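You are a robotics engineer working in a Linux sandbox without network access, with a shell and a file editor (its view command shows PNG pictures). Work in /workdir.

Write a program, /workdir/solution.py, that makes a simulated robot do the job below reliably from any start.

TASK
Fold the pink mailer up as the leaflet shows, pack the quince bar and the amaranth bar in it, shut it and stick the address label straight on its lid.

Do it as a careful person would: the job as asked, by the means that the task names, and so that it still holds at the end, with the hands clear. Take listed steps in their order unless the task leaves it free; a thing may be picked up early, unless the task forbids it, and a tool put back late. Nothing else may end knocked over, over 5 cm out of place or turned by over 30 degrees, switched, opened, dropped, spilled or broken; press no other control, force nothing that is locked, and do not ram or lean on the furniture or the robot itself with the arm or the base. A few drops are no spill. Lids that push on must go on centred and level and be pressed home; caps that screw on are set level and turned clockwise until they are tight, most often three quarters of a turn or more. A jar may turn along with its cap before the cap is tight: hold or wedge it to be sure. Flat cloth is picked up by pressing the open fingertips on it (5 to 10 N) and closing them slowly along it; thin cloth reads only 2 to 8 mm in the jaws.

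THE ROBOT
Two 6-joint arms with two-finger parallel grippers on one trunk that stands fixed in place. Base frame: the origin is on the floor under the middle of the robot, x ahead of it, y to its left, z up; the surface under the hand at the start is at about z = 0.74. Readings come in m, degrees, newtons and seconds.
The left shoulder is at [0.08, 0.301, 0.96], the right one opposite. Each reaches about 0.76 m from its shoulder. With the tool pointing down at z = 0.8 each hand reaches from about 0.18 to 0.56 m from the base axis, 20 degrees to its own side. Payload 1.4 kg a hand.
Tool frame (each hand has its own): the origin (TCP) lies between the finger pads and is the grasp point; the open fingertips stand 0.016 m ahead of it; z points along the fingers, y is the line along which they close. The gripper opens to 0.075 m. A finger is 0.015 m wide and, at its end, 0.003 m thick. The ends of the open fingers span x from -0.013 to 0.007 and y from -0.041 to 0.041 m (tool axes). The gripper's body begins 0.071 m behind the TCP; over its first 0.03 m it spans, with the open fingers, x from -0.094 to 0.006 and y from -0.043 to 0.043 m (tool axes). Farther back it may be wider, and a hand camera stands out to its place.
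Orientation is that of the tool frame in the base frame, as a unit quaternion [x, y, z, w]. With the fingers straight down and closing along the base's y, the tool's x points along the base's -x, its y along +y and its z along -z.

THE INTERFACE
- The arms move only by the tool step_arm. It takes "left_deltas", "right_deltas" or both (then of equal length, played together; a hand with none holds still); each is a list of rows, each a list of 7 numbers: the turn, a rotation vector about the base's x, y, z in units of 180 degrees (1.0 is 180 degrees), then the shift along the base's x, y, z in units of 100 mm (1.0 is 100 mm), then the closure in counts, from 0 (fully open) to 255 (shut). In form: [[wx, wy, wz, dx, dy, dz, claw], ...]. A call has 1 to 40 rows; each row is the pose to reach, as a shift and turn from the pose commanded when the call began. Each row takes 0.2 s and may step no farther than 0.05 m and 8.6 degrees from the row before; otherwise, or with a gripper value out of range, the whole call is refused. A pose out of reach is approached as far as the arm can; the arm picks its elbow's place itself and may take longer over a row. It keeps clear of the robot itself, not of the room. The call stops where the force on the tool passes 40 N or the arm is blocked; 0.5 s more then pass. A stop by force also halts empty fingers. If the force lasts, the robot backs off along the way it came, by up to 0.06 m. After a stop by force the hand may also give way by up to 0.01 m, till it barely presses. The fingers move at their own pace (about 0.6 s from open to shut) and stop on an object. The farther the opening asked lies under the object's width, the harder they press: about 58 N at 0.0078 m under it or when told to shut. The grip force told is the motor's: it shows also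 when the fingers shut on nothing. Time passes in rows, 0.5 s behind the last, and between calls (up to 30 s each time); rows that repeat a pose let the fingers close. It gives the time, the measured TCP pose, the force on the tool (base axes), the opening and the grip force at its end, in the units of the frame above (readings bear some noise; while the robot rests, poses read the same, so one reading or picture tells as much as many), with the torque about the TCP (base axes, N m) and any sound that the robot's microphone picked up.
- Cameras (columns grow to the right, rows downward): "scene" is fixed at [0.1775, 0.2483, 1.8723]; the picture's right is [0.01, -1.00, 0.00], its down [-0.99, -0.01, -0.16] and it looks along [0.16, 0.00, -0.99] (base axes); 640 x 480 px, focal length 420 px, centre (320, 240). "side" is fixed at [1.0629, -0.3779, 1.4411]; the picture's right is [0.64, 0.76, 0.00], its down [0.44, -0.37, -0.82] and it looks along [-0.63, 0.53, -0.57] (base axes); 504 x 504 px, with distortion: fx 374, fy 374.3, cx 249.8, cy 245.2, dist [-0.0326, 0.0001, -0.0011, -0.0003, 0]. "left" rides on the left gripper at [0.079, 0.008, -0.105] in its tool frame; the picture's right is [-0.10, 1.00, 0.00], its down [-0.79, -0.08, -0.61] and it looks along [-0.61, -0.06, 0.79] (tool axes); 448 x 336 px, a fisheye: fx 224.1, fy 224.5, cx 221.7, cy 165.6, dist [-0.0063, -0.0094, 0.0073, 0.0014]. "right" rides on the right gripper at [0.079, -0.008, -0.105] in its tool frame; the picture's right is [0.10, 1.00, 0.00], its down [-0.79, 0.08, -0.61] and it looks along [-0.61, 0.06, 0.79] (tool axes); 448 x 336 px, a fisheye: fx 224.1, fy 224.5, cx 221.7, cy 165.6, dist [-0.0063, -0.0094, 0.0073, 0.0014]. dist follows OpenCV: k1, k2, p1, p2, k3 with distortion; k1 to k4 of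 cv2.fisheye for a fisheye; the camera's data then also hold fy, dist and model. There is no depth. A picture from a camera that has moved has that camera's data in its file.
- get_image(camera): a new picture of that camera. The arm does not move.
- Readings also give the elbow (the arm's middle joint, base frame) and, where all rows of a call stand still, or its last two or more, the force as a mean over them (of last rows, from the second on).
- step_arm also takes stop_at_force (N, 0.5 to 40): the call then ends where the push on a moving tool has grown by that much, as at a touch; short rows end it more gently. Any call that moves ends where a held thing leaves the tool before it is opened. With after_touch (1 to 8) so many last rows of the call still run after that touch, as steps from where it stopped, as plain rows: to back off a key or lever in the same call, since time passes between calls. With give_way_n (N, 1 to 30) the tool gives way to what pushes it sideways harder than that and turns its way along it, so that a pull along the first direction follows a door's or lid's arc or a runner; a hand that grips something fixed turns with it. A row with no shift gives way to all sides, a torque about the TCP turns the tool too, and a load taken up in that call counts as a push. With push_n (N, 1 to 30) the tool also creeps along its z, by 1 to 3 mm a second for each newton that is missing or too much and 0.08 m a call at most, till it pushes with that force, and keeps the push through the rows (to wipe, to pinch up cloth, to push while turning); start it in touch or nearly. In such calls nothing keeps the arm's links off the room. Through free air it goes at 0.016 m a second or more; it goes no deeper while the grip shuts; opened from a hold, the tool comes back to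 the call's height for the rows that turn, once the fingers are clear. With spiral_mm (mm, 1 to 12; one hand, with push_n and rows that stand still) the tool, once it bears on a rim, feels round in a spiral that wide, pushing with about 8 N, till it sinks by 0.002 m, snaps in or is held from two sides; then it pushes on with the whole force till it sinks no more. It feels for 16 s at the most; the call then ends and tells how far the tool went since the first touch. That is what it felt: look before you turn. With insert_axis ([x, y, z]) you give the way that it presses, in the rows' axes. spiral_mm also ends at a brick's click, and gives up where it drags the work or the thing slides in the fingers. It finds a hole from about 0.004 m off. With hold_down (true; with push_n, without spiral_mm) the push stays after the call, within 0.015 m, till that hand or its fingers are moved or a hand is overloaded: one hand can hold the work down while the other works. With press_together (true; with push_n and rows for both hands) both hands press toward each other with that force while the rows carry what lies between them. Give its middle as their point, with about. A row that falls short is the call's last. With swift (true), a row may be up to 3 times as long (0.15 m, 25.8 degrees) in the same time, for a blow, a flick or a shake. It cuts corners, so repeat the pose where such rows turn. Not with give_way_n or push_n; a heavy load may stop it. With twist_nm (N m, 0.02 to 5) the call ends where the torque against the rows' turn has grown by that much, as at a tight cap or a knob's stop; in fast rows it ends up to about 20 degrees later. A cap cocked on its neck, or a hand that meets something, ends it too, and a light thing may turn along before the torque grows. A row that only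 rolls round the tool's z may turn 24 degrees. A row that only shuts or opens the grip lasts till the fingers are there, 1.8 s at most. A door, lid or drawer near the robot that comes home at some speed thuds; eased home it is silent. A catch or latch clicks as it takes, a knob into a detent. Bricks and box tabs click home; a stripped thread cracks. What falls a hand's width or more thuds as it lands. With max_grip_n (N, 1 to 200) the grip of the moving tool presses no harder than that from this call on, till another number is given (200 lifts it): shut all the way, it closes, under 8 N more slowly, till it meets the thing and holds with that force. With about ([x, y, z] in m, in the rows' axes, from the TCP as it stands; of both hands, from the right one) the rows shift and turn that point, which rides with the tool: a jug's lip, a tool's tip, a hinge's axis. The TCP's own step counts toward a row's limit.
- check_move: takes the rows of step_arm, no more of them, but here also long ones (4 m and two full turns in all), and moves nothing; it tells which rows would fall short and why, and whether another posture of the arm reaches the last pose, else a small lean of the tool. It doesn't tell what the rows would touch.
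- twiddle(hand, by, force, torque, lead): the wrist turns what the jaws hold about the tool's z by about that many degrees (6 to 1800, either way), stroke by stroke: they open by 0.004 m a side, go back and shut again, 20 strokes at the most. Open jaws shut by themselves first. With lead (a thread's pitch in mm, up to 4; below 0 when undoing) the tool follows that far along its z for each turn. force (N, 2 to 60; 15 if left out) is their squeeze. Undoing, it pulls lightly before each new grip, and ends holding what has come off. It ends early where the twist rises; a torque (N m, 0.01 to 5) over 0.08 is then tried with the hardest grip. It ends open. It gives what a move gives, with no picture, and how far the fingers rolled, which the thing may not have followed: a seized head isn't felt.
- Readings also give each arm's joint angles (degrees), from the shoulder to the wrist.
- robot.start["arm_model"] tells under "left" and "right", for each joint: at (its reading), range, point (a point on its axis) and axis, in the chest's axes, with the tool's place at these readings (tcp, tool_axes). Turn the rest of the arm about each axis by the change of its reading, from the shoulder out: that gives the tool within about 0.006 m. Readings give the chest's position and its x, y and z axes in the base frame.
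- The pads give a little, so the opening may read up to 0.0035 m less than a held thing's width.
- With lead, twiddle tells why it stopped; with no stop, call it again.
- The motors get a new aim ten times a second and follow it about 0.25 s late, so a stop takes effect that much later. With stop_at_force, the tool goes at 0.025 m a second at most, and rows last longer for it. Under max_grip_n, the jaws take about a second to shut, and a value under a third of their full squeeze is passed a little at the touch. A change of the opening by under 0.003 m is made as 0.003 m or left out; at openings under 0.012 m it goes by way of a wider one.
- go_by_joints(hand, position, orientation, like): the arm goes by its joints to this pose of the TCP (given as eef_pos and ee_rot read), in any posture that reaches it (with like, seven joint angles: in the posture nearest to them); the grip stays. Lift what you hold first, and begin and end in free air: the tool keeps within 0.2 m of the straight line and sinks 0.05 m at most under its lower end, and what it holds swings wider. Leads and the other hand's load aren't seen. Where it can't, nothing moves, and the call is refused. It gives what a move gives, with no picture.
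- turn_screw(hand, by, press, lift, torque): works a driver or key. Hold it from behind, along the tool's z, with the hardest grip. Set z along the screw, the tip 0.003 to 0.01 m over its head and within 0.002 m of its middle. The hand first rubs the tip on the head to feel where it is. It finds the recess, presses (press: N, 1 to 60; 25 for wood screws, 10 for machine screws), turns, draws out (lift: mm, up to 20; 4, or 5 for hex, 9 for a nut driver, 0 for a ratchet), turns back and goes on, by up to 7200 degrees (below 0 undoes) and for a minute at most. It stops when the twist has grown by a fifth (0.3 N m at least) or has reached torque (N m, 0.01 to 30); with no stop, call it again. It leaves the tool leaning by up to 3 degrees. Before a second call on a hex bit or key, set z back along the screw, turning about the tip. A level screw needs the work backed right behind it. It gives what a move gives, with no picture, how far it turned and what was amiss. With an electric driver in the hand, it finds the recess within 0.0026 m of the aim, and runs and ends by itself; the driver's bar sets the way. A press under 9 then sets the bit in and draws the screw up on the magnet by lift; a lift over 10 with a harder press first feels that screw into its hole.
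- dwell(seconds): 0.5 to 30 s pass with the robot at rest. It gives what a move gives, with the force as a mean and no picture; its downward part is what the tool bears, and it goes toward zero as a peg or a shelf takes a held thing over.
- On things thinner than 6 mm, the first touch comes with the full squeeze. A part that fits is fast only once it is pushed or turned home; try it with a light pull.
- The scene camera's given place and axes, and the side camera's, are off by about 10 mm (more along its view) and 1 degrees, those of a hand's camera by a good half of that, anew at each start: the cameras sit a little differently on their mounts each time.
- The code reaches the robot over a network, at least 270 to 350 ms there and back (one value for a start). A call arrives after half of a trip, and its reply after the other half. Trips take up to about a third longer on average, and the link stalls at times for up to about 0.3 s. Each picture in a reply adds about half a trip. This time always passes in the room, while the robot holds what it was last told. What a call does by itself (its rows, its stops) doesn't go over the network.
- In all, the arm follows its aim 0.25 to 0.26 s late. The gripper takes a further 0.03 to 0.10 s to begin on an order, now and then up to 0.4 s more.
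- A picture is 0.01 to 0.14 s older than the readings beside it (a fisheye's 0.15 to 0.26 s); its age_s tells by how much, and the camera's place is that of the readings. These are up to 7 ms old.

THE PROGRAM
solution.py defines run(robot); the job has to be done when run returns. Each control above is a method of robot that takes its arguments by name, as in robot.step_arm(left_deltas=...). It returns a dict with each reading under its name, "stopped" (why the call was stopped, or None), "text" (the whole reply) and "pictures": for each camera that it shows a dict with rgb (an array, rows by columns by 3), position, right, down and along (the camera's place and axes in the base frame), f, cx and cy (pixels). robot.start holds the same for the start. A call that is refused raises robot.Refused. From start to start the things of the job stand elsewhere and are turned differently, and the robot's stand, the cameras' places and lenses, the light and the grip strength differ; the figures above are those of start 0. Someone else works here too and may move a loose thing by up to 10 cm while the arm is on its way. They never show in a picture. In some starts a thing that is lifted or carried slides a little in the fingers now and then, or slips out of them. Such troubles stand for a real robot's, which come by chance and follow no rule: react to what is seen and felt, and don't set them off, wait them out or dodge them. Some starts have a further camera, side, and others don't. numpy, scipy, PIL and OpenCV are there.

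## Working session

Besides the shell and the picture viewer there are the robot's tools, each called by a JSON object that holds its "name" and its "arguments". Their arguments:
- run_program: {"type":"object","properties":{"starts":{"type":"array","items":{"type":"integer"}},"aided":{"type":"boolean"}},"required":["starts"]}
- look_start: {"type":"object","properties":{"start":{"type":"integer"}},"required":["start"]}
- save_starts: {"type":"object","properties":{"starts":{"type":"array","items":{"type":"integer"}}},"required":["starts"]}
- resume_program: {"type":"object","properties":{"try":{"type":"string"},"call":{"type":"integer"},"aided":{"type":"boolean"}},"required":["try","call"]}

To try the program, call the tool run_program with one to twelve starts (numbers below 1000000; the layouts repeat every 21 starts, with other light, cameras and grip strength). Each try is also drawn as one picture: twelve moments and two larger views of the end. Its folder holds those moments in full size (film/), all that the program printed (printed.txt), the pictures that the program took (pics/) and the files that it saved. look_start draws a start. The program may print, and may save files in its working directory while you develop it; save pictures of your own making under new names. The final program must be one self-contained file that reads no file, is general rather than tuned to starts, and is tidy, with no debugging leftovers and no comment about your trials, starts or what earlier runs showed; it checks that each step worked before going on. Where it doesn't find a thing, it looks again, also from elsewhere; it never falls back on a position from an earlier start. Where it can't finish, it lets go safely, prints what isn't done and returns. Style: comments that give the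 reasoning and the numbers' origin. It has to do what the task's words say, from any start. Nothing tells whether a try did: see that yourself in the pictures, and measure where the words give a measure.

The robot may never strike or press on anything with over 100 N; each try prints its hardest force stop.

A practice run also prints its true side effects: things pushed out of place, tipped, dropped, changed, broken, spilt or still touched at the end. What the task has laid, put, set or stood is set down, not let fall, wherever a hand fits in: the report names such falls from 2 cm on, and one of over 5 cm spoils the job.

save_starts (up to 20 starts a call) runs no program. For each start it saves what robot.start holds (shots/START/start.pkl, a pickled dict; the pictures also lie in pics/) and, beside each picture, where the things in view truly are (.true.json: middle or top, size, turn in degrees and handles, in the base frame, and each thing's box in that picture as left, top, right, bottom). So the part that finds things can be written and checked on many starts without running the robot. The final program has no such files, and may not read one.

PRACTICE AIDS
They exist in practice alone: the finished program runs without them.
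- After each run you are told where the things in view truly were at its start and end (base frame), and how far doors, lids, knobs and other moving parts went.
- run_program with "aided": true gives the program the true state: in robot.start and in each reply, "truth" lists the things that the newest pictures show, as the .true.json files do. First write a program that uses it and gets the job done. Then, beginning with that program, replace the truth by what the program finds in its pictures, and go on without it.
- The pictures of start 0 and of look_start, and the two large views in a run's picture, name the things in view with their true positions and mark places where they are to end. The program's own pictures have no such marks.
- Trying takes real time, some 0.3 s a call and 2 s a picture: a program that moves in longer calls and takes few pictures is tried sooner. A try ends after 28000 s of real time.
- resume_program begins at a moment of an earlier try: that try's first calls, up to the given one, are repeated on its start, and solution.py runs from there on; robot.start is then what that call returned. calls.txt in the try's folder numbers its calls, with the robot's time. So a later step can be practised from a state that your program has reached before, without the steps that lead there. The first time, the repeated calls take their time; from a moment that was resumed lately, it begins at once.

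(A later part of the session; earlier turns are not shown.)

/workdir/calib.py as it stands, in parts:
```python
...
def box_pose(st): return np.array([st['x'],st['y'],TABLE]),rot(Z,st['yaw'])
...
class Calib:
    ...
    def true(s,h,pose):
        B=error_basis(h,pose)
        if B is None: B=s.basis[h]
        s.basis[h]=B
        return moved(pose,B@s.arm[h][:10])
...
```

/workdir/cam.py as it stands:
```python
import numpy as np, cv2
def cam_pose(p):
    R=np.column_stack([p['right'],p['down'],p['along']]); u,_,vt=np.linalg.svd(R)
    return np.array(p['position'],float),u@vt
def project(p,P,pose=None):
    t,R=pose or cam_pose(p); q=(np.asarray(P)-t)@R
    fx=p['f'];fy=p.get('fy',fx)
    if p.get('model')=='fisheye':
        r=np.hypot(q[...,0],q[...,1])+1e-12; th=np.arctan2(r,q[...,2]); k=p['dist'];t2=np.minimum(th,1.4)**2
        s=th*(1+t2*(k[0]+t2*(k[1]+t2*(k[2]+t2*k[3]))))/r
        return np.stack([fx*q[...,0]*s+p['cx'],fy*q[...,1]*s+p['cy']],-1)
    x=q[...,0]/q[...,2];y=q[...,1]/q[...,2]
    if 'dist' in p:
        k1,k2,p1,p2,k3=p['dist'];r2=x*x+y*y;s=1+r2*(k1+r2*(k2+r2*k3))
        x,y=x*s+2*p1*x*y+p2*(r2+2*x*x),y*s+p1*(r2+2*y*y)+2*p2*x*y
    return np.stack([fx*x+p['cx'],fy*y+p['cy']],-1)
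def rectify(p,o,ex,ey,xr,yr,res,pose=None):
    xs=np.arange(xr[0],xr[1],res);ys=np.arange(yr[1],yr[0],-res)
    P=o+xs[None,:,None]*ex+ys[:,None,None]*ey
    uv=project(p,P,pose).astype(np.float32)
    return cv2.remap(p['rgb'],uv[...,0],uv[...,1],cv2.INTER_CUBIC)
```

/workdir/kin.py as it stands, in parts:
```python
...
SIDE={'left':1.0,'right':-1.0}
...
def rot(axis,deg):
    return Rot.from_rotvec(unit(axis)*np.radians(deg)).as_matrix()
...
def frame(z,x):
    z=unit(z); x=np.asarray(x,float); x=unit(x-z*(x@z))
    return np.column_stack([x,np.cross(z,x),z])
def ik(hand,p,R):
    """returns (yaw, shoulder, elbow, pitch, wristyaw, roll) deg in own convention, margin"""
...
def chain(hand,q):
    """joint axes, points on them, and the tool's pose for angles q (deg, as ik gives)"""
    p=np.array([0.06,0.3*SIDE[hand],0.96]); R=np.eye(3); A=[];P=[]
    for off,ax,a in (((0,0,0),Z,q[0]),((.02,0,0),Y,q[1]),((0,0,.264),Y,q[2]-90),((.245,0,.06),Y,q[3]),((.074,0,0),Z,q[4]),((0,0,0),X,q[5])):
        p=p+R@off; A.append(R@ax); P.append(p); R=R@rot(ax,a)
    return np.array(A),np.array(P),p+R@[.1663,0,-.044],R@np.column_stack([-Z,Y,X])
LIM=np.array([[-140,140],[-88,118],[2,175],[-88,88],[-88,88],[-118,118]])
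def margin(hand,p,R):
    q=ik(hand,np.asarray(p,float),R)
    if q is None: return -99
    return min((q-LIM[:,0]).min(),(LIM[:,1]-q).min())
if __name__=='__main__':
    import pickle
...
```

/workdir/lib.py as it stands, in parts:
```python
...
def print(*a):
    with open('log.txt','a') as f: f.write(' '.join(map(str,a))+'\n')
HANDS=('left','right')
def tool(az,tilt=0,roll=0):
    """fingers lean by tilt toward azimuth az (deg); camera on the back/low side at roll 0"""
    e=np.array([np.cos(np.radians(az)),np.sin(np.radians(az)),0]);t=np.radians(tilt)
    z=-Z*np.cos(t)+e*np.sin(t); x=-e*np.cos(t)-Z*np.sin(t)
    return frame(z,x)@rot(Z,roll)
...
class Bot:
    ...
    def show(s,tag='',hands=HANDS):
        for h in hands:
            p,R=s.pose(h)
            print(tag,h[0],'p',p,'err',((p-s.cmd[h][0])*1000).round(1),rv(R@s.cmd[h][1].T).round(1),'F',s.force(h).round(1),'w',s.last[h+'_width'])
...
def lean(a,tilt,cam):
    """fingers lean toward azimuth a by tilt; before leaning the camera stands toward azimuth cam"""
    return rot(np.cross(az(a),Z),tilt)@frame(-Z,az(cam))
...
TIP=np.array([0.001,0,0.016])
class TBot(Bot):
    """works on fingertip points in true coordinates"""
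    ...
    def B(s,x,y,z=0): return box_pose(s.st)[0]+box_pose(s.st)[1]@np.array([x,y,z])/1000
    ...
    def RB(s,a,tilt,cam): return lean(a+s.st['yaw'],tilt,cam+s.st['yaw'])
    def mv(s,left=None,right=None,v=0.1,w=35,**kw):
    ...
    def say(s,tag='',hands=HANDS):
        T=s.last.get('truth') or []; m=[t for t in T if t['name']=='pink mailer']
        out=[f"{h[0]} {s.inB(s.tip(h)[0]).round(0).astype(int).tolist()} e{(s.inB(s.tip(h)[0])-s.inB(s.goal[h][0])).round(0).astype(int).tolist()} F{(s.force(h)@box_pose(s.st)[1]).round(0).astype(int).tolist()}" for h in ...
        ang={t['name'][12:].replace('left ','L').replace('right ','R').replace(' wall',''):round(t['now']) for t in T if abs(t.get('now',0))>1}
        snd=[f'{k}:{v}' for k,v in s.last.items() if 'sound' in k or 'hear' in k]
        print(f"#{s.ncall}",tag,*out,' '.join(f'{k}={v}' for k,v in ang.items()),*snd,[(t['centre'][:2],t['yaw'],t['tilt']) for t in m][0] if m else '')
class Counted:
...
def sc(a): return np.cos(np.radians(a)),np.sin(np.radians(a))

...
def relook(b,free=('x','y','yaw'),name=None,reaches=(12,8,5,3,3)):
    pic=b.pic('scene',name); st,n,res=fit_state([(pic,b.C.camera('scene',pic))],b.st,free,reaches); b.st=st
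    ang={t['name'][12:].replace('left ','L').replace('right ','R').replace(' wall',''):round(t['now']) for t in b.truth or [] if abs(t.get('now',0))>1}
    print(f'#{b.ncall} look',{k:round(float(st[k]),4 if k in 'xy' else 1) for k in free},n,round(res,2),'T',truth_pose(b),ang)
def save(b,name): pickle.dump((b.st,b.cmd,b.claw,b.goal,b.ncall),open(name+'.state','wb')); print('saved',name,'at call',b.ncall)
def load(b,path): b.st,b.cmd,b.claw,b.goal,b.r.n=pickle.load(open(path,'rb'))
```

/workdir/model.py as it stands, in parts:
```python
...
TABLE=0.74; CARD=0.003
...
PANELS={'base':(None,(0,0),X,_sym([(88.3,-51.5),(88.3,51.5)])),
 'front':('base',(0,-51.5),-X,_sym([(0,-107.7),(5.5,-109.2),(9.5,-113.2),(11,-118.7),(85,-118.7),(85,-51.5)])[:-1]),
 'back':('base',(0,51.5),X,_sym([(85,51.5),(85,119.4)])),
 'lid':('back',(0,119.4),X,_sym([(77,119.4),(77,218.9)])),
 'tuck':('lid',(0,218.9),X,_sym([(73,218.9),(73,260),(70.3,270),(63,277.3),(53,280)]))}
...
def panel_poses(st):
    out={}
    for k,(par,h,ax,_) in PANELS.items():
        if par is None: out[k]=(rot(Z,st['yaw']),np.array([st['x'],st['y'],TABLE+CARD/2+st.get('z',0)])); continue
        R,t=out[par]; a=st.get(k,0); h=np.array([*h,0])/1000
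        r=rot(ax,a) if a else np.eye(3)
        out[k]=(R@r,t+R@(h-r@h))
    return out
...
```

```bash
cd /workdir; cat > solution.py <<'EOF'
import sys; sys.path.insert(0,'/workdir')
from lib import *
PARK=dict(left=[([0.22,0.45,0.96],tool(30,0))],right=[([0.22,-0.42,0.96],tool(-30,0))])
def run(robot):
    b=TBot(Counted(robot),'/workdir/cal_2.pkl'); B=b.B
    b.mv(**PARK,v=0.2)
    h='right'
    for press,tilt,claw,d in ((2,0,255,(0,.03,0)),(6,0,255,(0,-.03,0)),(3,0,0,(0,.03,0)),(3,25,255,(.02,0,0))):
        R=tool(45,tilt); p=B(0,0,3); p2=p+d
        b.mv(right=[(p+Z*0.03,R,claw),(p+Z*0.01,)],v=0.15)
        b.mv(right=[(p-Z*press/1000,)],v=0.01); b.say('pressed',[h])
        b.mv(right=[(p2-Z*press/1000,)],v=0.03,w=20); b.say('moved',[h])
        b.mv(right=[(p2+Z*0.03,)],v=0.2)
        relook(b,reaches=(20,20,12,8,5,3,3))
    for turn in (30,38):
        c=B(0,0,3); pl=c+Y*0.1; pr=c-Y*0.1
        pl=c+rot(Z,-turn/2)@Y*0.09; pr=2*c-pl
        RL=tool(-35,15); RR=tool(35,15)
        b.mv(left=[(pl+Z*.05,RL,255),(pl+Z*0.01,)],right=[(pr+Z*.05,RR,255),(pr+Z*0.01,)],v=0.15)
        b.mv(left=[(pl-Z*.003,)],right=[(pr-Z*.003,)],v=0.01); b.say('pressed')
        A=np.arange(0,turn+.1,2)
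        b.mv(left=[(c+rot(Z,a)@(pl-c)-Z*.003,) for a in A],right=[(c+rot(Z,a)@(pr-c)-Z*.003,) for a in A],v=0.03); b.say('turned')
        b.mv(left=[(b.goal['left'][0]+Z*.05,)]+PARK['left'],right=[(b.goal['right'][0]+Z*.05,)]+PARK['right'],v=0.2)
        b.st['yaw']+=turn*0.8
        relook(b,reaches=(30,30,25,20,12,8,5,3,3))
    save(b,'B')
EOF
```

```text
(no output)
```

{"name": "run_program", "arguments": {"starts": [2], "aided": true}}

```text
start 2: the program ran to its end; ended at 66 s after 31 calls; force stops 0; side effects: none; picture: runs/011_start2/film.png
truly, at the start (base frame, m): pink mailer middle [0.375, -0.019, 0.741], turned -68.0 degrees; quince bar middle [0.354, 0.323, 0.75], turned 17.0 degrees; pink mailer inside top [0.378, -0.018, 0.743], turned -68.0 degrees; amaranth bar middle [0.543, 0.259, 0.749], turned -116.0 degrees; address label middle [0.458, -0.297, 0.815], turned -123.0 degrees; pink mailer front wall middle [0.296, -0.051, 0.741], turned to 0.0 degrees (shut 90.0, open 0.0); pink mailer right front ear middle [0.337, -0.15, 0.741], turned to -0.0 degrees (shut 90.0, open 0.0); pink mailer left inner wall middle [0.301, 0.163, 0.741], turned to -0.0 degrees (shut 90.0, open 0.0); pink mailer left wall top middle [0.315, 0.129, 0.741], turned to -0.0 degrees (shut 90.0, open 0.0); pink mailer right outer wall middle [0.421, -0.133, 0.741], turned to -0.0 degrees (shut 90.0, open 0.0); pink mailer left outer wall middle [0.329, 0.094, 0.741], turned to -0.0 degrees (shut 90.0, open 0.0); pink mailer right wall top middle [0.435, -0.167, 0.741], turned to -0.0 degrees (shut 90.0, open 0.0); pink mailer left back ear middle [0.412, 0.112, 0.741], turned to 0.0 degrees (shut 90.0, open 0.0); pink mailer left front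 ear middle [0.256, 0.049, 0.741], turned to -0.0 degrees (shut 90.0, open 0.0); pink mailer right inner wall middle [0.448, -0.201, 0.741], turned to -0.0 degrees (shut 90.0, open 0.0); pink mailer right back ear middle [0.493, -0.088, 0.741], turned to 0.0 degrees (shut 90.0, open 0.0)
truly, at the end (base frame, m): pink mailer middle [0.383, 0.004, 0.742], turned -53.0 degrees; quince bar middle [0.354, 0.323, 0.75], turned 17.0 degrees; pink mailer inside top [0.386, 0.006, 0.743], turned -53.0 degrees; amaranth bar middle [0.541, 0.263, 0.749], turned -120.0 degrees; address label middle [0.458, -0.297, 0.815], turned -123.0 degrees; label feeder middle [0.494, -0.321, 0.777], turned -123.0 degrees; pink mailer left inner wall middle [0.263, 0.16, 0.742], turned to 0.0 degrees (shut 90.0, open 0.0); pink mailer left wall top middle [0.285, 0.131, 0.742], turned to -0.0 degrees (shut 90.0, open 0.0); pink mailer right front ear middle [0.381, -0.133, 0.742], turned to 0.1 degrees (shut 90.0, open 0.0); pink mailer left lid wing middle [0.455, 0.187, 0.742], turned to 0.0 degrees (shut 90.0, open 0.0); pink mailer left back ear middle [0.384, 0.14, 0.742], turned to 0.1 degrees (shut 90.0, open 0.0); pink mailer left outer wall middle [0.308, 0.101, 0.742], turned to 0.0 degrees (shut 90.0, open 0.0); pink mailer front wall middle [0.315, -0.048, 0.742], turned to -0.0 degrees (shut 90.0, open 0.0)
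truly, parts that move: pink mailer front wall turns from 90 (shut) to 0 (open) degrees: 0 at the start, 0 to 0.1 on the way, -0 at the end; pink mailer right front ear turns from 90 (shut) to 0 (open) degrees: -0 at the start, -0 to 0.1 on the way, 0.1 at the end; pink mailer left inner wall turns from 90 (shut) to 0 (open) degrees: -0 at the start, -0 to -0 on the way, 0 at the end; pink mailer left wall top turns from 90 (shut) to 0 (open) degrees: -0 at the start, -0 to -0 on the way, -0 at the end; pink mailer right outer wall turns from 90 (shut) to 0 (open) degrees: -0 at the start, -0 to 0.1 on the way, 0 at the end; pink mailer left outer wall turns from 90 (shut) to 0 (open) degrees: -0 at the start, -0 to 0.1 on the way, 0 at the end; pink mailer right wall top turns from 90 (shut) to 0 (open) degrees: -0 at the start, -0 to -0 on the way, 0 at the end; pink mailer left back ear turns from 90 (shut) to 0 (open) degrees: 0 at the start, 0 to 0.1 on the way, 0.1 at the end
```

```bash
cd /workdir; cat $(ls -d runs/* | tail -1)/log.txt
```

```text
#3 pressed r [0, 0, 4] e[0, 0, 3] F[-1, 2, 1]  ([0.375, -0.019], -68.0, 0)
#4 moved r [-21, 6, 3] e[7, -6, 2] F[4, -8, 4]  ([0.374, -0.007], -69.0, 0)
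#6 look {'x': 0.3718, 'y': -0.0057, 'yaw': -68.6} 226 0.15 T ([0.374, -0.007], -69.0, 0) {}
#8 pressed r [1, 0, 2] e[1, 0, 5] F[2, -3, 9]  ([0.374, -0.007], -69.0, 0)
#9 moved r [12, -2, 3] e[-16, 9, 6] F[-5, 3, 11]  ([0.375, -0.012], -69.0, 0)
#11 look {'x': 0.3723, 'y': -0.0119, 'yaw': -68.4} 201 0.15 T ([0.375, -0.013], -69.0, 0) {}
#13 pressed r [1, 0, 3] e[1, 0, 3] F[2, -3, 5]  ([0.375, -0.013], -69.0, 0)
#14 moved r [-22, 6, 4] e[6, -5, 4] F[4, -7, 6]  ([0.372, 0.003], -70.0, 0)
#16 look {'x': 0.3692, 'y': 0.0038, 'yaw': -69.7} 226 0.16 T ([0.372, 0.003], -70.0, 0) {}
#18 pressed r [0, 0, 5] e[0, 0, 5] F[2, -4, 16]  ([0.372, 0.003], -70.0, 0)
#19 moved r [1, 1, 4] e[-5, -17, 4] F[1, -11, 20]  ([0.372, 0.003], -70.0, 0)
#21 look {'x': 0.3707, 'y': 0.0039, 'yaw': -69.6} 236 0.16 T ([0.373, 0.003], -70.0, 0) {}
#23 pressed l [-73, 51, 4] e[0, -1, 4] F[-3, -2, 9] r [74, -53, 4] e[1, -1, 4] F[0, -3, 13]  ([0.373, 0.003], -70.0, 0)
#24 turned l [-79, 27, 4] e[11, 19, 4] F[2, 5, 5] r [83, -39, 3] e[-6, -31, 3] F[-3, -8, 13]  ([0.374, 0.003], -63.0, 0)
#26 look {'x': 0.3726, 'y': 0.0042, 'yaw': -61.8} 265 0.16 T ([0.375, 0.003], -62.0, 0) {}
#28 pressed l [-62, 66, 3] e[0, 0, 3] F[-3, -2, 8] r [62, -67, 4] e[1, -1, 4] F[0, -3, 13]  ([0.375, 0.003], -62.0, 0)
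#29 turned l [-77, 30, 5] e[12, 16, 5] F[4, 4, 2] r [79, -46, 3] e[-10, -31, 3] F[-3, -8, 15]  ([0.381, 0.004], -53.0, 0)
#31 look {'x': 0.3797, 'y': 0.0046, 'yaw': -52.4} 269 0.16 T ([0.383, 0.004], -53.0, 0) {}
saved B at call 31
```

```bash
cd /workdir; cat > tmp/lay.py <<'EOF'
import json,glob,numpy as np
for i in range(21):
    T={}
    for f in glob.glob(f'shots/{i}/pics/*.true.json'):
        for t in json.load(open(f))['things']: T[t['name']]=t
    m=T['pink mailer']; yaw=m['yaw']
    if 'pink mailer front wall' in T:
        d=np.array(m['centre'])-T['pink mailer front wall']['centre']; yaw=np.degrees(np.arctan2(d[1],d[0]))-90
    s=f"{i:2d} box {m['centre'][0]:.2f} {m['centre'][1]:5.2f} {(yaw+180)%360-180:5.0f} |"
    for n in ('quince bar','amaranth bar'):
        if n in T:
            c=T[n]['centre']; r=np.hypot(c[0]-.06,c[1]-.3); a=np.degrees(np.arctan2(c[1]-.3,c[0]-.06))
            s+=f" {c[0]:.2f} {c[1]:.2f} r{r:.2f} rel{(T[n]['yaw']-a+90)%180-90:4.0f} |"
        else: s+=' -                     |'
    if 'address label' in T: t=T['address label']; s+=f" lab {t['centre'][0]:.2f} {t['centre'][1]:.2f} {t['yaw']:.0f}"
    print(s)
EOF
python3 tmp/lay.py
```

```text
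 0 box 0.49  0.12    63 | 0.50 0.56 r0.51 rel  86 | 0.36 0.46 r0.35 rel -29 | lab 0.41 -0.25 -89
 1 box 0.46 -0.03   -83 | 0.44 0.37 r0.38 rel -83 | 0.63 0.42 r0.59 rel  10 | lab 0.47 -0.41 -58
 2 box 0.38 -0.02   -68 | 0.35 0.32 r0.29 rel  13 | 0.54 0.26 r0.48 rel  69 | lab 0.46 -0.30 -123
 3 box 0.48 -0.03  -112 | 0.34 0.35 r0.28 rel  18 | 0.33 0.18 r0.30 rel -16 | lab 0.40 -0.39 -86
 4 box 0.44  0.03   143 | 0.43 0.29 r0.37 rel -55 | 0.33 0.41 r0.29 rel  42 | lab 0.48 -0.34 -63
 5 box 0.48  0.07    89 | 0.47 0.35 r0.41 rel -89 | 0.60 0.29 r0.54 rel  47 | lab 0.40 -0.39 -105
 6 box 0.47  0.00  -136 | 0.39 0.23 r0.33 rel -20 | 0.59 0.40 r0.54 rel -19 | lab 0.43 -0.38 -67
 7 box 0.41 -0.05   112 | 0.32 0.28 r0.26 rel -69 | 0.50 0.16 r0.46 rel -35 | lab 0.38 -0.41 -90
 8 box 0.45  0.02   -24 | 0.40 0.31 r0.34 rel  20 | 0.55 0.48 r0.52 rel  47 | lab 0.39 -0.36 -79
 9 box 0.37  0.11   -72 | 0.36 0.41 r0.32 rel  67 | 0.47 0.44 r0.44 rel -76 | lab 0.38 -0.34 -96
10 box 0.49 -0.11     1 | 0.44 0.29 r0.38 rel  60 | 0.42 0.42 r0.38 rel  33 | lab 0.31 -0.32 -105
11 box 0.52  0.07   158 | 0.48 0.25 r0.42 rel  -6 | 0.57 0.33 r0.51 rel  88 | lab 0.46 -0.37 -104
12 box 0.46  0.15   165 | 0.26 0.41 r0.23 rel -54 | 0.57 0.44 r0.53 rel  63 | lab 0.32 -0.26 -90
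13 box 0.49 -0.01  -179 | 0.56 0.18 r0.51 rel -81 | 0.49 0.31 r0.43 rel  -5 | lab 0.42 -0.44 -100
14 box 0.49  0.08   170 | 0.36 0.34 r0.31 rel  44 | 0.49 0.36 r0.44 rel -29 | lab 0.37 -0.31 -90
15 box 0.44 -0.04    15 | 0.46 0.38 r0.41 rel -87 | 0.33 0.30 r0.27 rel -16 | lab 0.32 -0.32 -84
16 box 0.47 -0.16    44 | 0.60 0.41 r0.55 rel  -1 | 0.43 0.16 r0.40 rel -41 | lab 0.53 -0.43 -102
17 box 0.50 -0.01   136 | 0.67 0.20 r0.62 rel -25 | 0.60 0.36 r0.54 rel  72 | lab 0.46 -0.40 -80
18 box 0.44 -0.07   -82 | 0.34 0.39 r0.29 rel  18 | 0.50 0.32 r0.44 rel  80 | lab 0.39 -0.40 -126
19 box 0.45  0.00   -63 | 0.58 0.26 r0.52 rel  15 | 0.54 0.38 r0.49 rel -52 | lab 0.42 -0.31 -117
20 box 0.33  0.01  -102 | 0.28 0.29 r0.22 rel   8 | 0.50 0.31 r0.44 rel -46 | lab 0.47 -0.39 -121
```

```bash
cd /workdir; cat > shape.py <<'EOF'
import numpy as np
from kin import *
def _grid(xr,yr,zr,step):
    ax=[np.linspace(a,b,max(2,int(np.ceil((b-a)/step))+1)) for a,b in (xr,yr,zr)]
    g=np.stack(np.meshgrid(*ax,indexing='ij'),-1); inner=np.zeros(g.shape[:3],bool); inner[1:-1,1:-1,1:-1]=True
    return g[~inner]
def _tube(a,b,r,step):
    a,b=np.array(a,float),np.array(b,float); L=np.linalg.norm(b-a); F=frame(b-a,[.3,.5,.81])
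    t=np.linspace(0,2*np.pi,int(2*np.pi*r/step)+1)[:-1]; ring=np.c_[np.cos(t),np.sin(t),0*t]*r@F.T
    return np.concatenate([ring+a+(b-a)*k for k in np.linspace(0,1,int(L/step)+2)])
def _finger(step):
    P=[]
    for d in np.linspace(0,87,int(87/step)+1):
        for x in np.linspace(-5-0.8*d,7,int((12+.8*d)/step)+2): P+=[(x,0,16-d),(x,3+.25*d,16-d)]
    return np.array(P)/1000
STEP=6
FINGER=_finger(STEP)
BODY=np.concatenate([_grid((-94,6),(-43,43),(-101,-71),STEP*1.5),_tube((-44,0,-101),(-44,0,-200),35,STEP*1.5),_grid((62,104),(-26,26),(-135,-95),STEP*1.5),_grid((0,62),(-12,12),(-135,-105),STEP*1.5)])/1000
def hand_points(p,R,opening):
    f=FINGER+[0,opening/2,0]
    return np.concatenate([f,f*[1,-1,1],BODY])@R.T+p
def arm_points(hand,p,R):
    q=ik(hand,p,R); A,P,_,_=chain(hand,q)
    return np.concatenate([_tube(P[3],P[4],.038,.012),_tube(P[3]-A[3]*.04,P[3]+A[3]*.04,.036,.012),_tube(P[2],P[3],.04,.015)])
EOF
cat > tmp/shp.py <<'EOF'
import sys; sys.path.insert(0,'/workdir')
import pickle,cv2
from shape import *; from cam import *
out=[]
for i in range(21):
    d=pickle.load(open(f'shots/{i}/start.pkl','rb'))
    if 'side' not in d['pictures'] or i not in (0,3,9,13,15): continue
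    pic=d['pictures']['side']; h='right'
    p=np.array(d[h+'_eef_pos']);R=Rot.from_quat(d[h+'_ee_rot']).as_matrix()
    u=project(pic,hand_points(p,R,.075)); c=u.mean(0).astype(int); sc=3
    im=cv2.resize(pic['rgb'][...,::-1],None,fx=sc,fy=sc,interpolation=cv2.INTER_CUBIC); im=(255*(im/255)**.6).astype(np.uint8)
    m=np.zeros(im.shape[:2],np.uint8)
    for q in u: cv2.circle(m,tuple((q*sc).astype(int).tolist()),3,1,-1)
    m=cv2.morphologyEx(m,cv2.MORPH_CLOSE,np.ones((7,7))); m=cv2.erode(m,np.ones((5,5)))
    cv2.drawContours(im,cv2.findContours(m,cv2.RETR_EXTERNAL,cv2.CHAIN_APPROX_NONE)[0],-1,(0,255,255),1)
    out.append(cv2.getRectSubPix(im,(400,420),tuple((c*sc).astype(float))))
cv2.imwrite('tmp/m.png',np.hstack(out[:3]))
EOF
python3 tmp/shp.py
```

```text
(no output)
```

View /workdir/tmp/m.png

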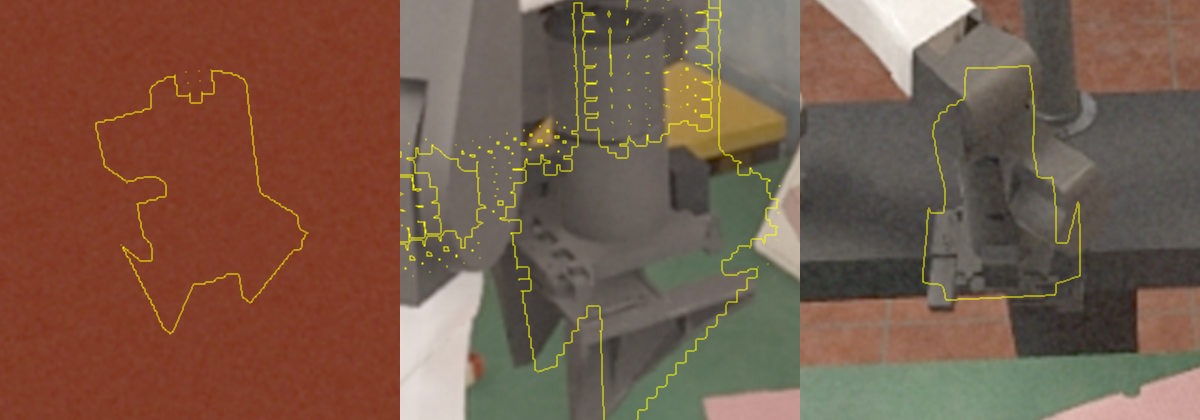

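```bash
cd /workdir; cat > steps.py <<'EOF'
from lib import *
from shape import *
PARK={'left':([0.20,0.47,0.97],tool(40,0)),'right':([0.20,-0.45,0.97],tool(-40,0))}
def heading(h,p): return np.degrees(np.arctan2(p[1]-0.3*SIDE[h],p[0]-0.06))
def natural(h,p,least=0,need=12):
    """most upright tool pose that reaches p"""
    for t in range(least,50,3):
        R=tool(heading(h,p),t); q=ik(h,p-R@TIP,R)
        if q is not None and min((q-LIM[:,0]).min(),(LIM[:,1]-q).min())>need and q[2]<150: return R,t
    return None,99
def low(R,opening=0):
    """how far the fingertip point must stand over a surface for the lowest corner to touch it"""
    return -min((R@(np.array([x,y,0.016])-TIP))[2] for x in (-.005,.007) for y in (-.003-opening/2,.003+opening/2))
def park(b,*hands,up=0.06):
    b.mv(**{h:[(b.goal[h][0]+Z*up,),PARK[h]] for h in hands or HANDS},v=0.2,w=40)
NOOKS=[(( 131.8, 53),( 1, 1)),(( 131.8,-53),( 1,-1)),((-131.8,-53),(-1,-1)),((-131.8, 53),(-1, 1)),((73,213),(1,.75)),((-73,213),(-1,.75))]
PAIRS=[(0,2),(1,3),(1,5),(2,4)]
def nook(pose,i,gap):
    p=(np.array(NOOKS[i][0])+gap*np.array(NOOKS[i][1]))/1000
    return np.array([pose[0],pose[1],TABLE])+rot(Z,pose[2])@[*p,0]
def blank_path(st,goal):
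    hub=lambda yaw:(rot(Z,yaw)@[0,.045,0])[:2]
    c0=np.array([st['x'],st['y']])+hub(st['yaw']); c1=np.array(goal[:2])+hub(goal[2]); turn=(goal[2]-st['yaw']+180)%360-180
    P=[(c,st['yaw']) for c in np.linspace(c0,c1,int(np.linalg.norm(c1-c0)/.01)+2)]+[(c1,st['yaw']+a) for a in np.linspace(0,turn,int(abs(turn)/4)+2)]
    return [(*(c-hub(a)),a) for c,a in P]
def cage_stroke(b,goal,edge=0.26):
    path=blank_path(b.st,goal); best=None
    for pair in PAIRS:
        for i,j in (pair,pair[::-1]):
            n=0; cost=0; off=[False,False]
            for k,pose in enumerate(path):
                l,r=nook(pose,i,7),nook(pose,j,7); d=l-r
                if abs(np.degrees(np.arctan2(d[0],d[1])))>62: break
                t=max(natural('left',l)[1],natural('right',r)[1])
                if t>25 or min(l[0],r[0])<0.24: break
                now=[p[0]<edge+0.015 for p in (l,r)]
                if any(o and not w for o,w in zip(off,now)): break
                off=now; n=k+1; cost=max(cost,t)
            if n and (best is None or n-cost/100>best[0]): best=(n-cost/100,n,i,j)
    _,n,i,j=best; path=path[:n]; idx={'left':i,'right':j}; print('stroke',best,np.round(path[-1],3))
    def wp(h,pose,gap,z):
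        p=nook(pose,idx[h],gap); R=tool(heading(h,p),tilt[h]); return (p+Z*(z/1000+low(R)),R,255)
    tilt={h:max(natural(h,nook(q,idx[h],18))[1] for q in path) for h in HANDS}
    b.mv(**{h:[wp(h,path[0],18,100),wp(h,path[0],18,8)] for h in HANDS},v=0.15)
    b.mv(**{h:[wp(h,path[0],18,-2)] for h in HANDS},v=0.01); b.say('down')
    b.mv(**{h:[wp(h,q,3,-2) for q in path] for h in HANDS},v=0.06); b.say('moved')
    b.mv(**{h:[wp(h,path[-1],20,-1),wp(h,path[-1],20,15)] for h in HANDS},v=0.04)
    park(b); b.st.update(zip(('x','y','yaw'),path[-1])); relook(b,reaches=(20,20,12,8,5,3,3))
def hold(b,h,p,R,depth=6):
    b.mv(**{h:[(p+Z*0.1,R,255),(p+Z*(0.008+low(R)),)]},v=0.15)
    b.mv(**{h:[(p+Z*(low(R)-depth/1000),)]},v=0.012)
EOF
cat > solution.py <<'EOF'
import sys; sys.path.insert(0,'/workdir')
from steps import *
def run(robot):
    b=TBot(Counted(robot),'/workdir/cal_2.pkl'); B=b.B
    park(b,up=0)
    for p,yaw,to in (([0.540,0.259,0.745],-116,[0.48,0.47,0.746]),([0.351,0.323,0.745],17,[0.35,0.47,0.746])):
        p=np.array(p); to=np.array(to)
        cam=min((yaw,yaw+180,yaw-180,yaw+360),key=lambda a:abs(a-180-heading('left',p)))
        R=lean(heading('left',p),5 if p[0]>.5 else 0,cam); R2=tool(0,0)
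        b.mv(left=[(p+Z*.08,R,0),(p+Z*.01,)],v=0.15); b.mv(left=[(p,)],v=0.02); b.mv(left=[(p,R,255)],max_grip_n=15); b.show('grip',['left'])
        b.mv(left=[(p+Z*.05,),(to+Z*.05,R2),(to+Z*.006,)],v=0.12); b.mv(left=[(to,)],v=0.01); b.mv(left=[(to,R2,0)],max_grip_n=200); b.mv(left=[(to+Z*.08,)])
    park(b,up=0); relook(b)
    goal=(0.39,0.03,0)
    for k in range(4):
        if abs(b.st['yaw']-goal[2])<6 and np.hypot(b.st['x']-goal[0],b.st['y']-goal[1])<0.015: break
        cage_stroke(b,goal)
    save(b,'B')
    hold(b,'left',B(0,25,3),b.RB(-60,15,180)); b.say('hold')
    R=b.RB(60,10,-110); z0=low(R)*1000; h='right'
    b.mv(right=[(B(-30,-140,80),R,255),(B(-30,-140,8+z0),)],v=0.15)
    b.mv(right=[(B(-30,-140,z0-2),)],v=0.01); b.say('table')
    r=67.2+7-9
    b.mv(right=[(B(-30,-51.5-r,z0-2),)],v=0.03); b.say('edge')
    for A in ((2,5,10,15,20),(25,30,35,40,45)):
        b.mv(right=[(B(-30,-51.5-(r-7)*sc(a)[0]-7,z0+(r-7)*sc(a)[1]),) for a in A],v=0.03); b.say('arc')
    b.mv(right=[(B(-30,-135,55),),(B(-30,-135,14),)],v=0.06); b.say('off')
    for a0,a1 in ((30,70),(60,90),(80,105),(85,115)):
        b.mv(right=[(B(-30,-51.5-50*sc(a)[0]-7,50*sc(a)[1]-5),) for a in range(a0,a1+1,5)],v=0.05); b.say(f'to {a1}')
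        b.mv(right=[(B(-30,-51.5-50*sc(a1-35)[0]-12,50*sc(a1-35)[1]-5),)],v=0.05); b.say('off')
        b.last=b.r.dwell(seconds=3); b.say('3s')
    b.last=b.r.dwell(seconds=20); b.say('20s')
    b.mv(left=[(b.goal['left'][0]+Z*.1,)],right=[(b.goal['right'][0]+Z*.07,)]); park(b,up=0); relook(b,('x','y','yaw'),'F'); save(b,'F')
EOF
```

```text
(no output)
```

{"name": "run_program", "arguments": {"starts": [2], "aided": true}}

```text
start 2: the program ran to its end; ended at 165 s after 55 calls; force stops 0; side effects: none; picture: runs/012_start2/film.png
truly, at the start (base frame, m): pink mailer middle [0.375, -0.019, 0.741], turned -68.0 degrees; quince bar middle [0.354, 0.323, 0.75], turned 17.0 degrees; pink mailer inside top [0.378, -0.018, 0.743], turned -68.0 degrees; amaranth bar middle [0.543, 0.259, 0.749], turned -116.0 degrees; address label middle [0.458, -0.297, 0.815], turned -123.0 degrees; pink mailer front wall middle [0.296, -0.051, 0.741], turned to 0.0 degrees (shut 90.0, open 0.0); pink mailer right front ear middle [0.337, -0.15, 0.741], turned to -0.0 degrees (shut 90.0, open 0.0); pink mailer left inner wall middle [0.301, 0.163, 0.741], turned to -0.0 degrees (shut 90.0, open 0.0); pink mailer left wall top middle [0.315, 0.129, 0.741], turned to -0.0 degrees (shut 90.0, open 0.0); pink mailer right outer wall middle [0.421, -0.133, 0.741], turned to -0.0 degrees (shut 90.0, open 0.0); pink mailer left outer wall middle [0.329, 0.094, 0.741], turned to -0.0 degrees (shut 90.0, open 0.0); pink mailer right wall top middle [0.435, -0.167, 0.741], turned to -0.0 degrees (shut 90.0, open 0.0); pink mailer left back ear middle [0.412, 0.112, 0.741], turned to 0.0 degrees (shut 90.0, open 0.0); pink mailer left front ear middle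 [0.256, 0.049, 0.741], turned to -0.0 degrees (shut 90.0, open 0.0); pink mailer right inner wall middle [0.448, -0.201, 0.741], turned to -0.0 degrees (shut 90.0, open 0.0); pink mailer right back ear middle [0.493, -0.088, 0.741], turned to 0.0 degrees (shut 90.0, open 0.0)
truly, at the end (base frame, m): pink mailer middle [0.462, 0.074, 0.742], turned -38.0 degrees; quince bar middle [0.356, 0.467, 0.75], turned 0.0 degrees; pink mailer inside top [0.464, 0.077, 0.743], turned -38.0 degrees; amaranth bar middle [0.49, 0.466, 0.749], turned -180.0 degrees; address label middle [0.458, -0.297, 0.815], turned -123.0 degrees; pink mailer left inner wall middle [0.307, 0.195, 0.742], turned to -0.0 degrees (shut 90.0, open 0.0); label feeder middle [0.494, -0.321, 0.777], turned -123.0 degrees; pink mailer left wall top middle [0.336, 0.173, 0.742], turned to -0.0 degrees (shut 90.0, open 0.0); pink mailer left lid wing middle [0.486, 0.27, 0.742], turned to 0.0 degrees (shut 90.0, open 0.0); pink mailer left back ear middle [0.429, 0.206, 0.742], turned to 0.1 degrees (shut 90.0, open 0.0); pink mailer left outer wall middle [0.365, 0.15, 0.742], turned to 0.0 degrees (shut 90.0, open 0.0)
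truly, parts that move: pink mailer front wall turns from 90 (shut) to 0 (open) degrees: 0 at the start, 0 to 0.1 on the way, 0 at the end; pink mailer right front ear turns from 90 (shut) to 0 (open) degrees: -0 at the start, -0 to -0 on the way, 0 at the end; pink mailer left inner wall turns from 90 (shut) to 0 (open) degrees: -0 at the start, -0 to -0 on the way, -0 at the end; pink mailer left wall top turns from 90 (shut) to 0 (open) degrees: -0 at the start, -0 to -0 on the way, -0 at the end; pink mailer right outer wall turns from 90 (shut) to 0 (open) degrees: -0 at the start, -0 to -0 on the way, 0 at the end; pink mailer left outer wall turns from 90 (shut) to 0 (open) degrees: -0 at the start, -0 to -0 on the way, 0 at the end; pink mailer right wall top turns from 90 (shut) to 0 (open) degrees: -0 at the start, -0 to 0.1 on the way, 0.1 at the end; pink mailer left back ear turns from 90 (shut) to 0 (open) degrees: 0 at the start, 0 to 0.1 on the way, 0.1 at the end
```

```bash
cd /workdir; cat $(ls -d runs/* | tail -1)/log.txt
```

```text
grip l p [0.5458 0.2557 0.7631] err [-0.2 -0.5  0.6] [-0.  -0.1 -0.1] F [-0.5 -0.2  1.1] w 0.0459
grip l p [0.358  0.3222 0.7616] err [ 0.  -0.2  0.3] [ 0.1 -0.2 -0. ] F [-0.1  0.   0. ] w 0.0457
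#17 look {'x': 0.372, 'y': -0.0183, 'yaw': -67.8} 266 0.15 T ([0.375, -0.019], -68.0, 0) {}
stroke (26.88, 27, 5, 1) [0.39 0.03 0.  ]
  low margin left -99
  note: ['left hand out of reach, approached as far as the arm can: row 17 (row 17: joint 4 at its end (1 is at the shoulder); short by 0.015 m and 2.0 degrees)']
#20 down l [-93, 225, 0] e[-2, -1, 1] F[4, 5, 1] r [150, -71, 1] e[0, 0, 2] F[0, -1, 13]  ([0.375, -0.019], -68.0, 0)
#22 moved l [-268, 47, 0] e[-2, 1, 1] F[1, 4, -2] r [69, 137, 1] e[4, -1, 1] F[1, -3, 3]  ([0.451, 0.093], -35.0, 0)
  low margin right -99
  note: ["right hand out of reach, approached as far as the arm can: row 2 (row 2: the arm can't take that pose from this posture; short by 0.009 m and 0.0 degrees)"]
#25 look {'x': 0.3853, 'y': 0.0399, 'yaw': 6.8} 25 0.45 T ([0.455, 0.09], -34.0, 0) {}
stroke (6.0, 6, 4, 2) [ 0.39  0.03 -0.  ]
#27 down l [93, 226, 1] e[2, 0, 3] F[-3, 2, 7] r [-152, -73, 0] e[-2, -2, 2] F[-1, 0, 1]  ([0.455, 0.09], -34.0, 0)
#28 moved l [96, 204, 1] e[-8, 9, 3] F[-6, 3, 5] r [-148, -60, 1] e[-10, -10, 3] F[0, 0, 0]  ([0.455, 0.072], -35.0, 0)
#31 look {'x': 0.3866, 'y': 0.0296, 'yaw': 2.1} 29 0.73 T ([0.461, 0.074], -38.0, 0) {}
saved B at call 31
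#33 hold l [1, 24, 3] e[1, -1, 4] F[-1, 1, 9] r [-204, -475, 230] e[1, -3, 0] F[-1, 1, -1]  ([0.461, 0.074], -38.0, 0)
#35 table l [1, 24, 3] e[1, -1, 4] F[-1, 2, 9] r [-31, -141, 1] e[-1, -1, 2] F[1, 0, 4]  ([0.461, 0.074], -38.0, 0)
#36 edge l [1, 24, 3] e[1, -1, 4] F[-2, 2, 8] r [-32, -132, 1] e[-2, -15, 2] F[-2, -6, 4]  ([0.461, 0.074], -38.0, 0)
#37 arc l [1, 24, 3] e[1, -1, 4] F[-2, 2, 9] r [-29, -116, 21] e[1, -3, 0] F[-2, -1, -2]  ([0.461, 0.074], -38.0, 0)
#38 arc l [1, 24, 3] e[1, -1, 4] F[-1, 3, 9] r [-30, -103, 42] e[0, -3, 0] F[0, 0, -1]  ([0.462, 0.074], -38.0, 0)
#39 off l [1, 24, 3] e[1, -1, 4] F[0, 2, 10] r [-31, -137, 15] e[-1, -2, 1] F[0, 0, 1]  ([0.462, 0.074], -38.0, 0)
#40 to 70 l [1, 24, 3] e[1, -1, 4] F[-1, 2, 8] r [-31, -76, 43] e[-1, -1, 1] F[-2, -1, 0]  ([0.462, 0.074], -38.0, 0)
#41 off l [1, 24, 3] e[1, -1, 4] F[0, 2, 9] r [-31, -106, 25] e[-1, -2, 1] F[3, 2, 0]  ([0.462, 0.074], -38.0, 0)
#42 3s l [1, 24, 3] e[1, -1, 4] F[-1, 2, 9] r [-32, -106, 25] e[-2, -2, 1] F[2, 1, -1]  ([0.462, 0.074], -38.0, 0)
  note: ['right hand out of reach, approached as far as the arm can: row 8 (row 8: the arm would meet the other arm; short by 0.006 m and 0.0 degrees)']
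#43 to 90 l [1, 24, 3] e[1, -1, 4] F[-1, 3, 9] r [-30, -70, 45] e[0, 0, 0] F[-4, -4, 1]  ([0.462, 0.074], -38.0, 0)
#44 off l [1, 24, 3] e[1, -1, 4] F[0, 1, 10] r [-32, -93, 36] e[-2, 0, 0] F[3, 3, -1]  ([0.462, 0.074], -38.0, 0)
#45 3s l [1, 24, 3] e[1, -1, 4] F[-1, 2, 9] r [-32, -93, 35] e[-2, -1, 0] F[2, 2, -1]  ([0.462, 0.074], -38.0, 0)
  note: ['right hand out of reach, approached as far as the arm can: row 3 (row 3: the arm would meet the other arm; short by 0.003 m and 0.0 degrees)']
#46 to 105 l [1, 24, 3] e[1, -1, 4] F[0, 1, 8] r [-31, -70, 44] e[0, 0, 0] F[-5, -4, 1]  ([0.462, 0.074], -38.0, 0)
#47 off l [1, 24, 3] e[1, -1, 4] F[0, 2, 9] r [-31, -82, 40] e[-1, -1, -2] F[2, 3, 0]  ([0.462, 0.074], -38.0, 0)
#48 3s l [1, 24, 3] e[1, -1, 4] F[-1, 2, 9] r [-31, -82, 39] e[-1, -1, -3] F[2, 2, -1]  ([0.462, 0.074], -38.0, 0)
  note: ['right hand out of reach, approached as far as the arm can: row 2 (row 2: the arm would meet the other arm; short by 0.007 m and 0.0 degrees)']
#49 to 115 l [1, 24, 3] e[1, -1, 4] F[0, 1, 8] r [-30, -69, 42] e[0, 0, 0] F[-3, -3, 0]  ([0.462, 0.074], -38.0, 0)
#50 off l [1, 24, 3] e[1, -1, 4] F[-1, 2, 10] r [-30, -72, 44] e[0, 0, -1] F[2, 2, -1]  ([0.462, 0.074], -38.0, 0)
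#51 3s l [1, 24, 3] e[1, -1, 4] F[0, 2, 9] r [-30, -72, 44] e[0, 0, -1] F[2, 2, -1]  ([0.462, 0.074], -38.0, 0)
#52 20s l [1, 24, 3] e[1, -1, 4] F[0, 2, 9] r [-30, -72, 44] e[0, 0, 0] F[1, 1, -1]  ([0.462, 0.074], -38.0, 0)
#55 look {'x': 0.3843, 'y': 0.0294, 'yaw': 1.7} 31 0.77 T ([0.462, 0.074], -38.0, 0) {}
saved F at call 55
```

```bash
cd /workdir; cat >> shape.py <<'EOF'
from scipy.spatial import cKDTree
from model import PANELS,panel_poses,TABLE,CARD
import cv2
def _field(poly):
    poly=np.array(poly,float); o=poly.min(0)-100; size=(poly.max(0)-o+100).astype(int)
    m=np.ones(size[::-1],np.uint8); cv2.fillPoly(m,[np.round(poly-o).astype(np.int32)],0)
    return o,cv2.distanceTransform(m,cv2.DIST_L2,5)
FIELDS={k:_field(v[3]) for k,v in PANELS.items()}
def panel_gaps(P,st):
    """mm from the nearest of the points to each panel"""
    out={}
    for k,(R,t) in panel_poses(st).items():
        q=(P-t)@R*1000; o,D=FIELDS[k]; i=np.clip(np.round(q[:,:2]-o).astype(int),0,np.array(D.shape[::-1])-1)
        out[k]=np.hypot(D[i[:,1],i[:,0]],q[:,2]).min()-1.5
    return out
def gap(A,B): return cKDTree(A).query(B)[0].min()*1000
EOF
cat > tmp/chk.py <<'EOF'
import sys; sys.path.insert(0,'/workdir')
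from steps import *
from builtins import print
def P(st,x,y,z): return box_pose(st)[0]+box_pose(st)[1]@np.array([x,y,z])/1000
def cloud(h,tip,R,op=0):
    p=tip-R@TIP; return np.concatenate([hand_points(p,R,op),arm_points(h,p,R)])
def rep(st,h,xyz,a,t,c,op=0,other=None,skip=()):
    R=lean(a+st['yaw'],t,c+st['yaw']); tip=P(st,*xyz); q=ik(h,tip-R@TIP,R)
    if q is None: print(h,xyz,'no ik'); return
    C=cloud(h,tip,R,op); far=C[np.linalg.norm(C-tip,axis=1)>.022+op/2]; g=panel_gaps(far,st)
    print(h[0],xyz,(a,t,c),'q',q.round().astype(int).tolist(),'m',round(margin(h,tip-R@TIP,R)),'z',round((C[np.linalg.norm(C-tip,axis=1)>.09][:,2].min()-TABLE)*1000),{k:round(v) for k,v in g.items() if v<14 and k not in skip},'' if other is None else 'other %d'%gap(C,other))
    return C
if __name__=='__main__':
    st=dict(x=.3866,y=.0296,yaw=2.1)
    L=rep(st,'left',(1,24,3),-60,15,180); rep(st,'right',(-30,-70,45),60,10,-110,other=L); rep(st,'right',(-30,-76,43),60,10,-110,other=L)
    st=dict(x=.39,y=.03,yaw=0)
    L=rep(st,'left',(0,35,3),-70,30,110); rep(st,'right',(0,-40,45),80,25,-100,other=L);  rep(st,'right',(0,-125,0),80,10,-100,other=L); rep(st,'right',(0,-125,0),80,10,180,other=L)
    rep(st,'right',(0,-40,45),80,35,-100,other=L);rep(st,'right',(0,-40,45),80,25,180,other=L)
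EOF
python3 tmp/chk.py
```

```text
l (1, 24, 3) (-60, 15, 180) q [-31, 41, 103, 23, -7, -33] m 65 z 72 {} 
r (-30, -70, 45) (60, 10, -110) q [42, 36, 99, 36, 3, -29] m 52 z 121 {} other 20
r (-30, -76, 43) (60, 10, -110) q [42, 35, 100, 35, 3, -30] m 53 z 119 {} other 19
l (0, 35, 3) (-70, 30, 110) q [-31, 34, 119, 4, -18, 35] m 56 z 48 {} 
r (0, -40, 45) (80, 25, -100) q [38, 36, 100, 25, 16, -39] m 63 z 102 {} other 4
r (0, -125, 0) (80, 10, -100) q [33, 41, 102, 30, 7, -46] m 58 z 77 {} other 28
r (0, -125, 0) (80, 10, 180) q [25, 44, 98, 32, 8, 26] m 56 z 66 {} other 87
r (0, -40, 45) (80, 35, -100) q [35, 32, 111, 11, 24, -39] m 64 z 77 {} other 14
r (0, -40, 45) (80, 25, 180) q [31, 40, 98, 26, 19, 33] m 62 z 103 {} other 29
```

```bash
cd /workdir; cat > opt.py <<'EOF'
"""offline search of hand attitudes. A case: list of samples (st,{hand:(x,y,z,opening)}); att: hand->(a,t,cam) in box frame"""
import sys; sys.path.insert(0,'/workdir')
from steps import *
from builtins import print
from shape import _grid
def P(st,x,y,z): return box_pose(st)[0]+box_pose(st)[1]@np.array([x,y,z])/1000
FEEDER=np.array([[.24,-.52,.74],[.60,-.235,.817]])
def boxgap(C,B): return np.linalg.norm(np.maximum(0,np.maximum(B[0]-C,C-B[1])),axis=1).min()*1000
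def score(samples,att,near=22,detail=False,feeder=True):
    out={}
    def put(k,v): out[k]=min(out.get(k,999),v)
    for st,tips in samples:
        Cs={}
        for h,tp in tips.items():
            a,t,c=att[h]; R=lean(a+st['yaw'],t,c+st['yaw'])
            if len(tp)>4: R=rot(box_pose(st)[1]@tp[4][0],tp[4][1])@R
            tip=P(st,*tp[:3]); op=tp[3]/1000 if len(tp)>3 else 0; p=tip-R@TIP; m=margin(h,p,R)
            if m<0: return ({'ik':m-50} if detail else m-50)
            put(h[0]+'.joint',m-5)
            C=np.concatenate([hand_points(p,R,op),arm_points(h,p,R)[::2]]); d=(tip-C)@R[:,2]*1000; Cs[h]=C[::3]
            g=panel_gaps(C[d>near],st); k=min(g,key=g.get); put(h[0]+'.'+k,g[k])
            put(h[0]+'.table',(C[d>80][:,2].min()-TABLE)*1000-8)
            put(h[0]+'.trunk',(np.hypot(C[:,0],C[:,1]*.6).min()-.12)*1000)
            if h=='right' and feeder: put('r.feeder',boxgap(C,FEEDER)-3)
        if len(Cs)==2: put('hands',gap(Cs['left'],Cs['right'])-22)
    return {k:round(v) for k,v in sorted(out.items(),key=lambda kv:kv[1])[:6]} if detail else min(out.values())
def search(samples,att,n=250,cap=20,pen=lambda att:0,fixed=(),**kw):
    rng=np.random.default_rng(0); f=lambda a:min(cap,score(samples,a,**kw))-0.05*sum(abs(v[1]) for v in a.values())-pen(a)
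    best=f(att); free=[h for h in att if h not in fixed]
    for i in range(n):
        s=(1-i/n)**2*3+.15; h=free[i%len(free)]; a={**att,h:tuple(np.round(np.array(att[h])+rng.normal(size=3)*[15,5,20]*s))}
        v=f(a)
        if v>best: best,att=v,a
    att={h:tuple(int(x) for x in v) for h,v in att.items()}
    print(att,score(samples,att,detail=True,**kw)); return att
def overhang(att,push):
    """deg by which the finger's flank leans over what it pushes (push azimuth in the box frame)"""
    R=lean(*att); u=az(push); E=np.array([R@[x,y,-1] for x in (0,-.8) for y in (-.25,.25)])
    return np.degrees(np.arctan2(E@u,E[:,2])).max()
EOF
cat > tmp/o1.py <<'EOF'
import sys; sys.path.insert(0,'/workdir')
from opt import *
B=dict(x=.39,y=.03,yaw=0)
for xl,xr in ((0,0),(-30,30),(30,-30)):
    S=[({**B,'front':a},{'left':(xl,36,3),'right':(xr,-51.5-r*sc(a)[0]-7,max(1,r*sc(a)[1]-5))}) for a,r in ((0,67),(45,67),(108,52))]
    search(S,{'left':(-70,35,170),'right':(80,25,180)},pen=lambda a:max(0,overhang(a['right'],90)),n=200)
for xr,xl,yr in ((0,0,-10),(-50,40,-10),(50,-40,-10),(60,-40,10)):
    S=[({**B,'front':88,'back':a,'tuck':10},{'right':(xr,yr,3),'left':(xl,51.5+r*sc(a)[0]+7,r*sc(a)[1]-3)}) for a,r in ((70,130),(106,130))]
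    search(S,{'left':(-90,45,170),'right':(60,15,180)},n=200)
EOF
time python3 tmp/o1.py
```

```text
{'left': (-36, 0, 186), 'right': (89, 39, 177)} {'r.front': 19, 'r.feeder': 21, 'l.base': 25, 'hands': 29, 'r.table': 31, 'l.joint': 38}
{'left': (-36, 0, 186), 'right': (86, 41, 181)} {'r.feeder': 19, 'r.front': 20, 'l.base': 25, 'r.table': 30, 'hands': 32, 'l.joint': 42}
{'left': (-27, 0, 153), 'right': (86, 41, 181)} {'r.feeder': 19, 'r.front': 20, 'l.front': 20, 'l.base': 25, 'hands': 27, 'r.table': 30}
{'left': (-56, 0, 136), 'right': (38, 21, 325)} {'l.tuck': -1, 'r.lid': -1, 'l.lid': -1, 'hands': -1, 'r.front': 1, 'l.joint': 13}
{'left': (-107, 17, 172), 'right': (-40, 0, 152)} {'r.tuck': -1, 'l.tuck': -1, 'r.front': 0, 'hands': 3, 'l.lid': 6, 'l.joint': 14}
{'left': (-99, 29, 267), 'right': (57, 16, 175)} {'hands': 2, 'r.tuck': 2, 'r.front': 3, 'l.joint': 3, 'l.lid': 4, 'r.joint': 48}
{'left': (-47, 7, 227), 'right': (52, 7, 207)} {'r.lid': -1, 'l.tuck': -1, 'l.lid': 3, 'r.wingR': 4, 'hands': 5, 'r.joint': 16}
real	0m17.519s
user	0m17.656s
sys	0m0.048s
```

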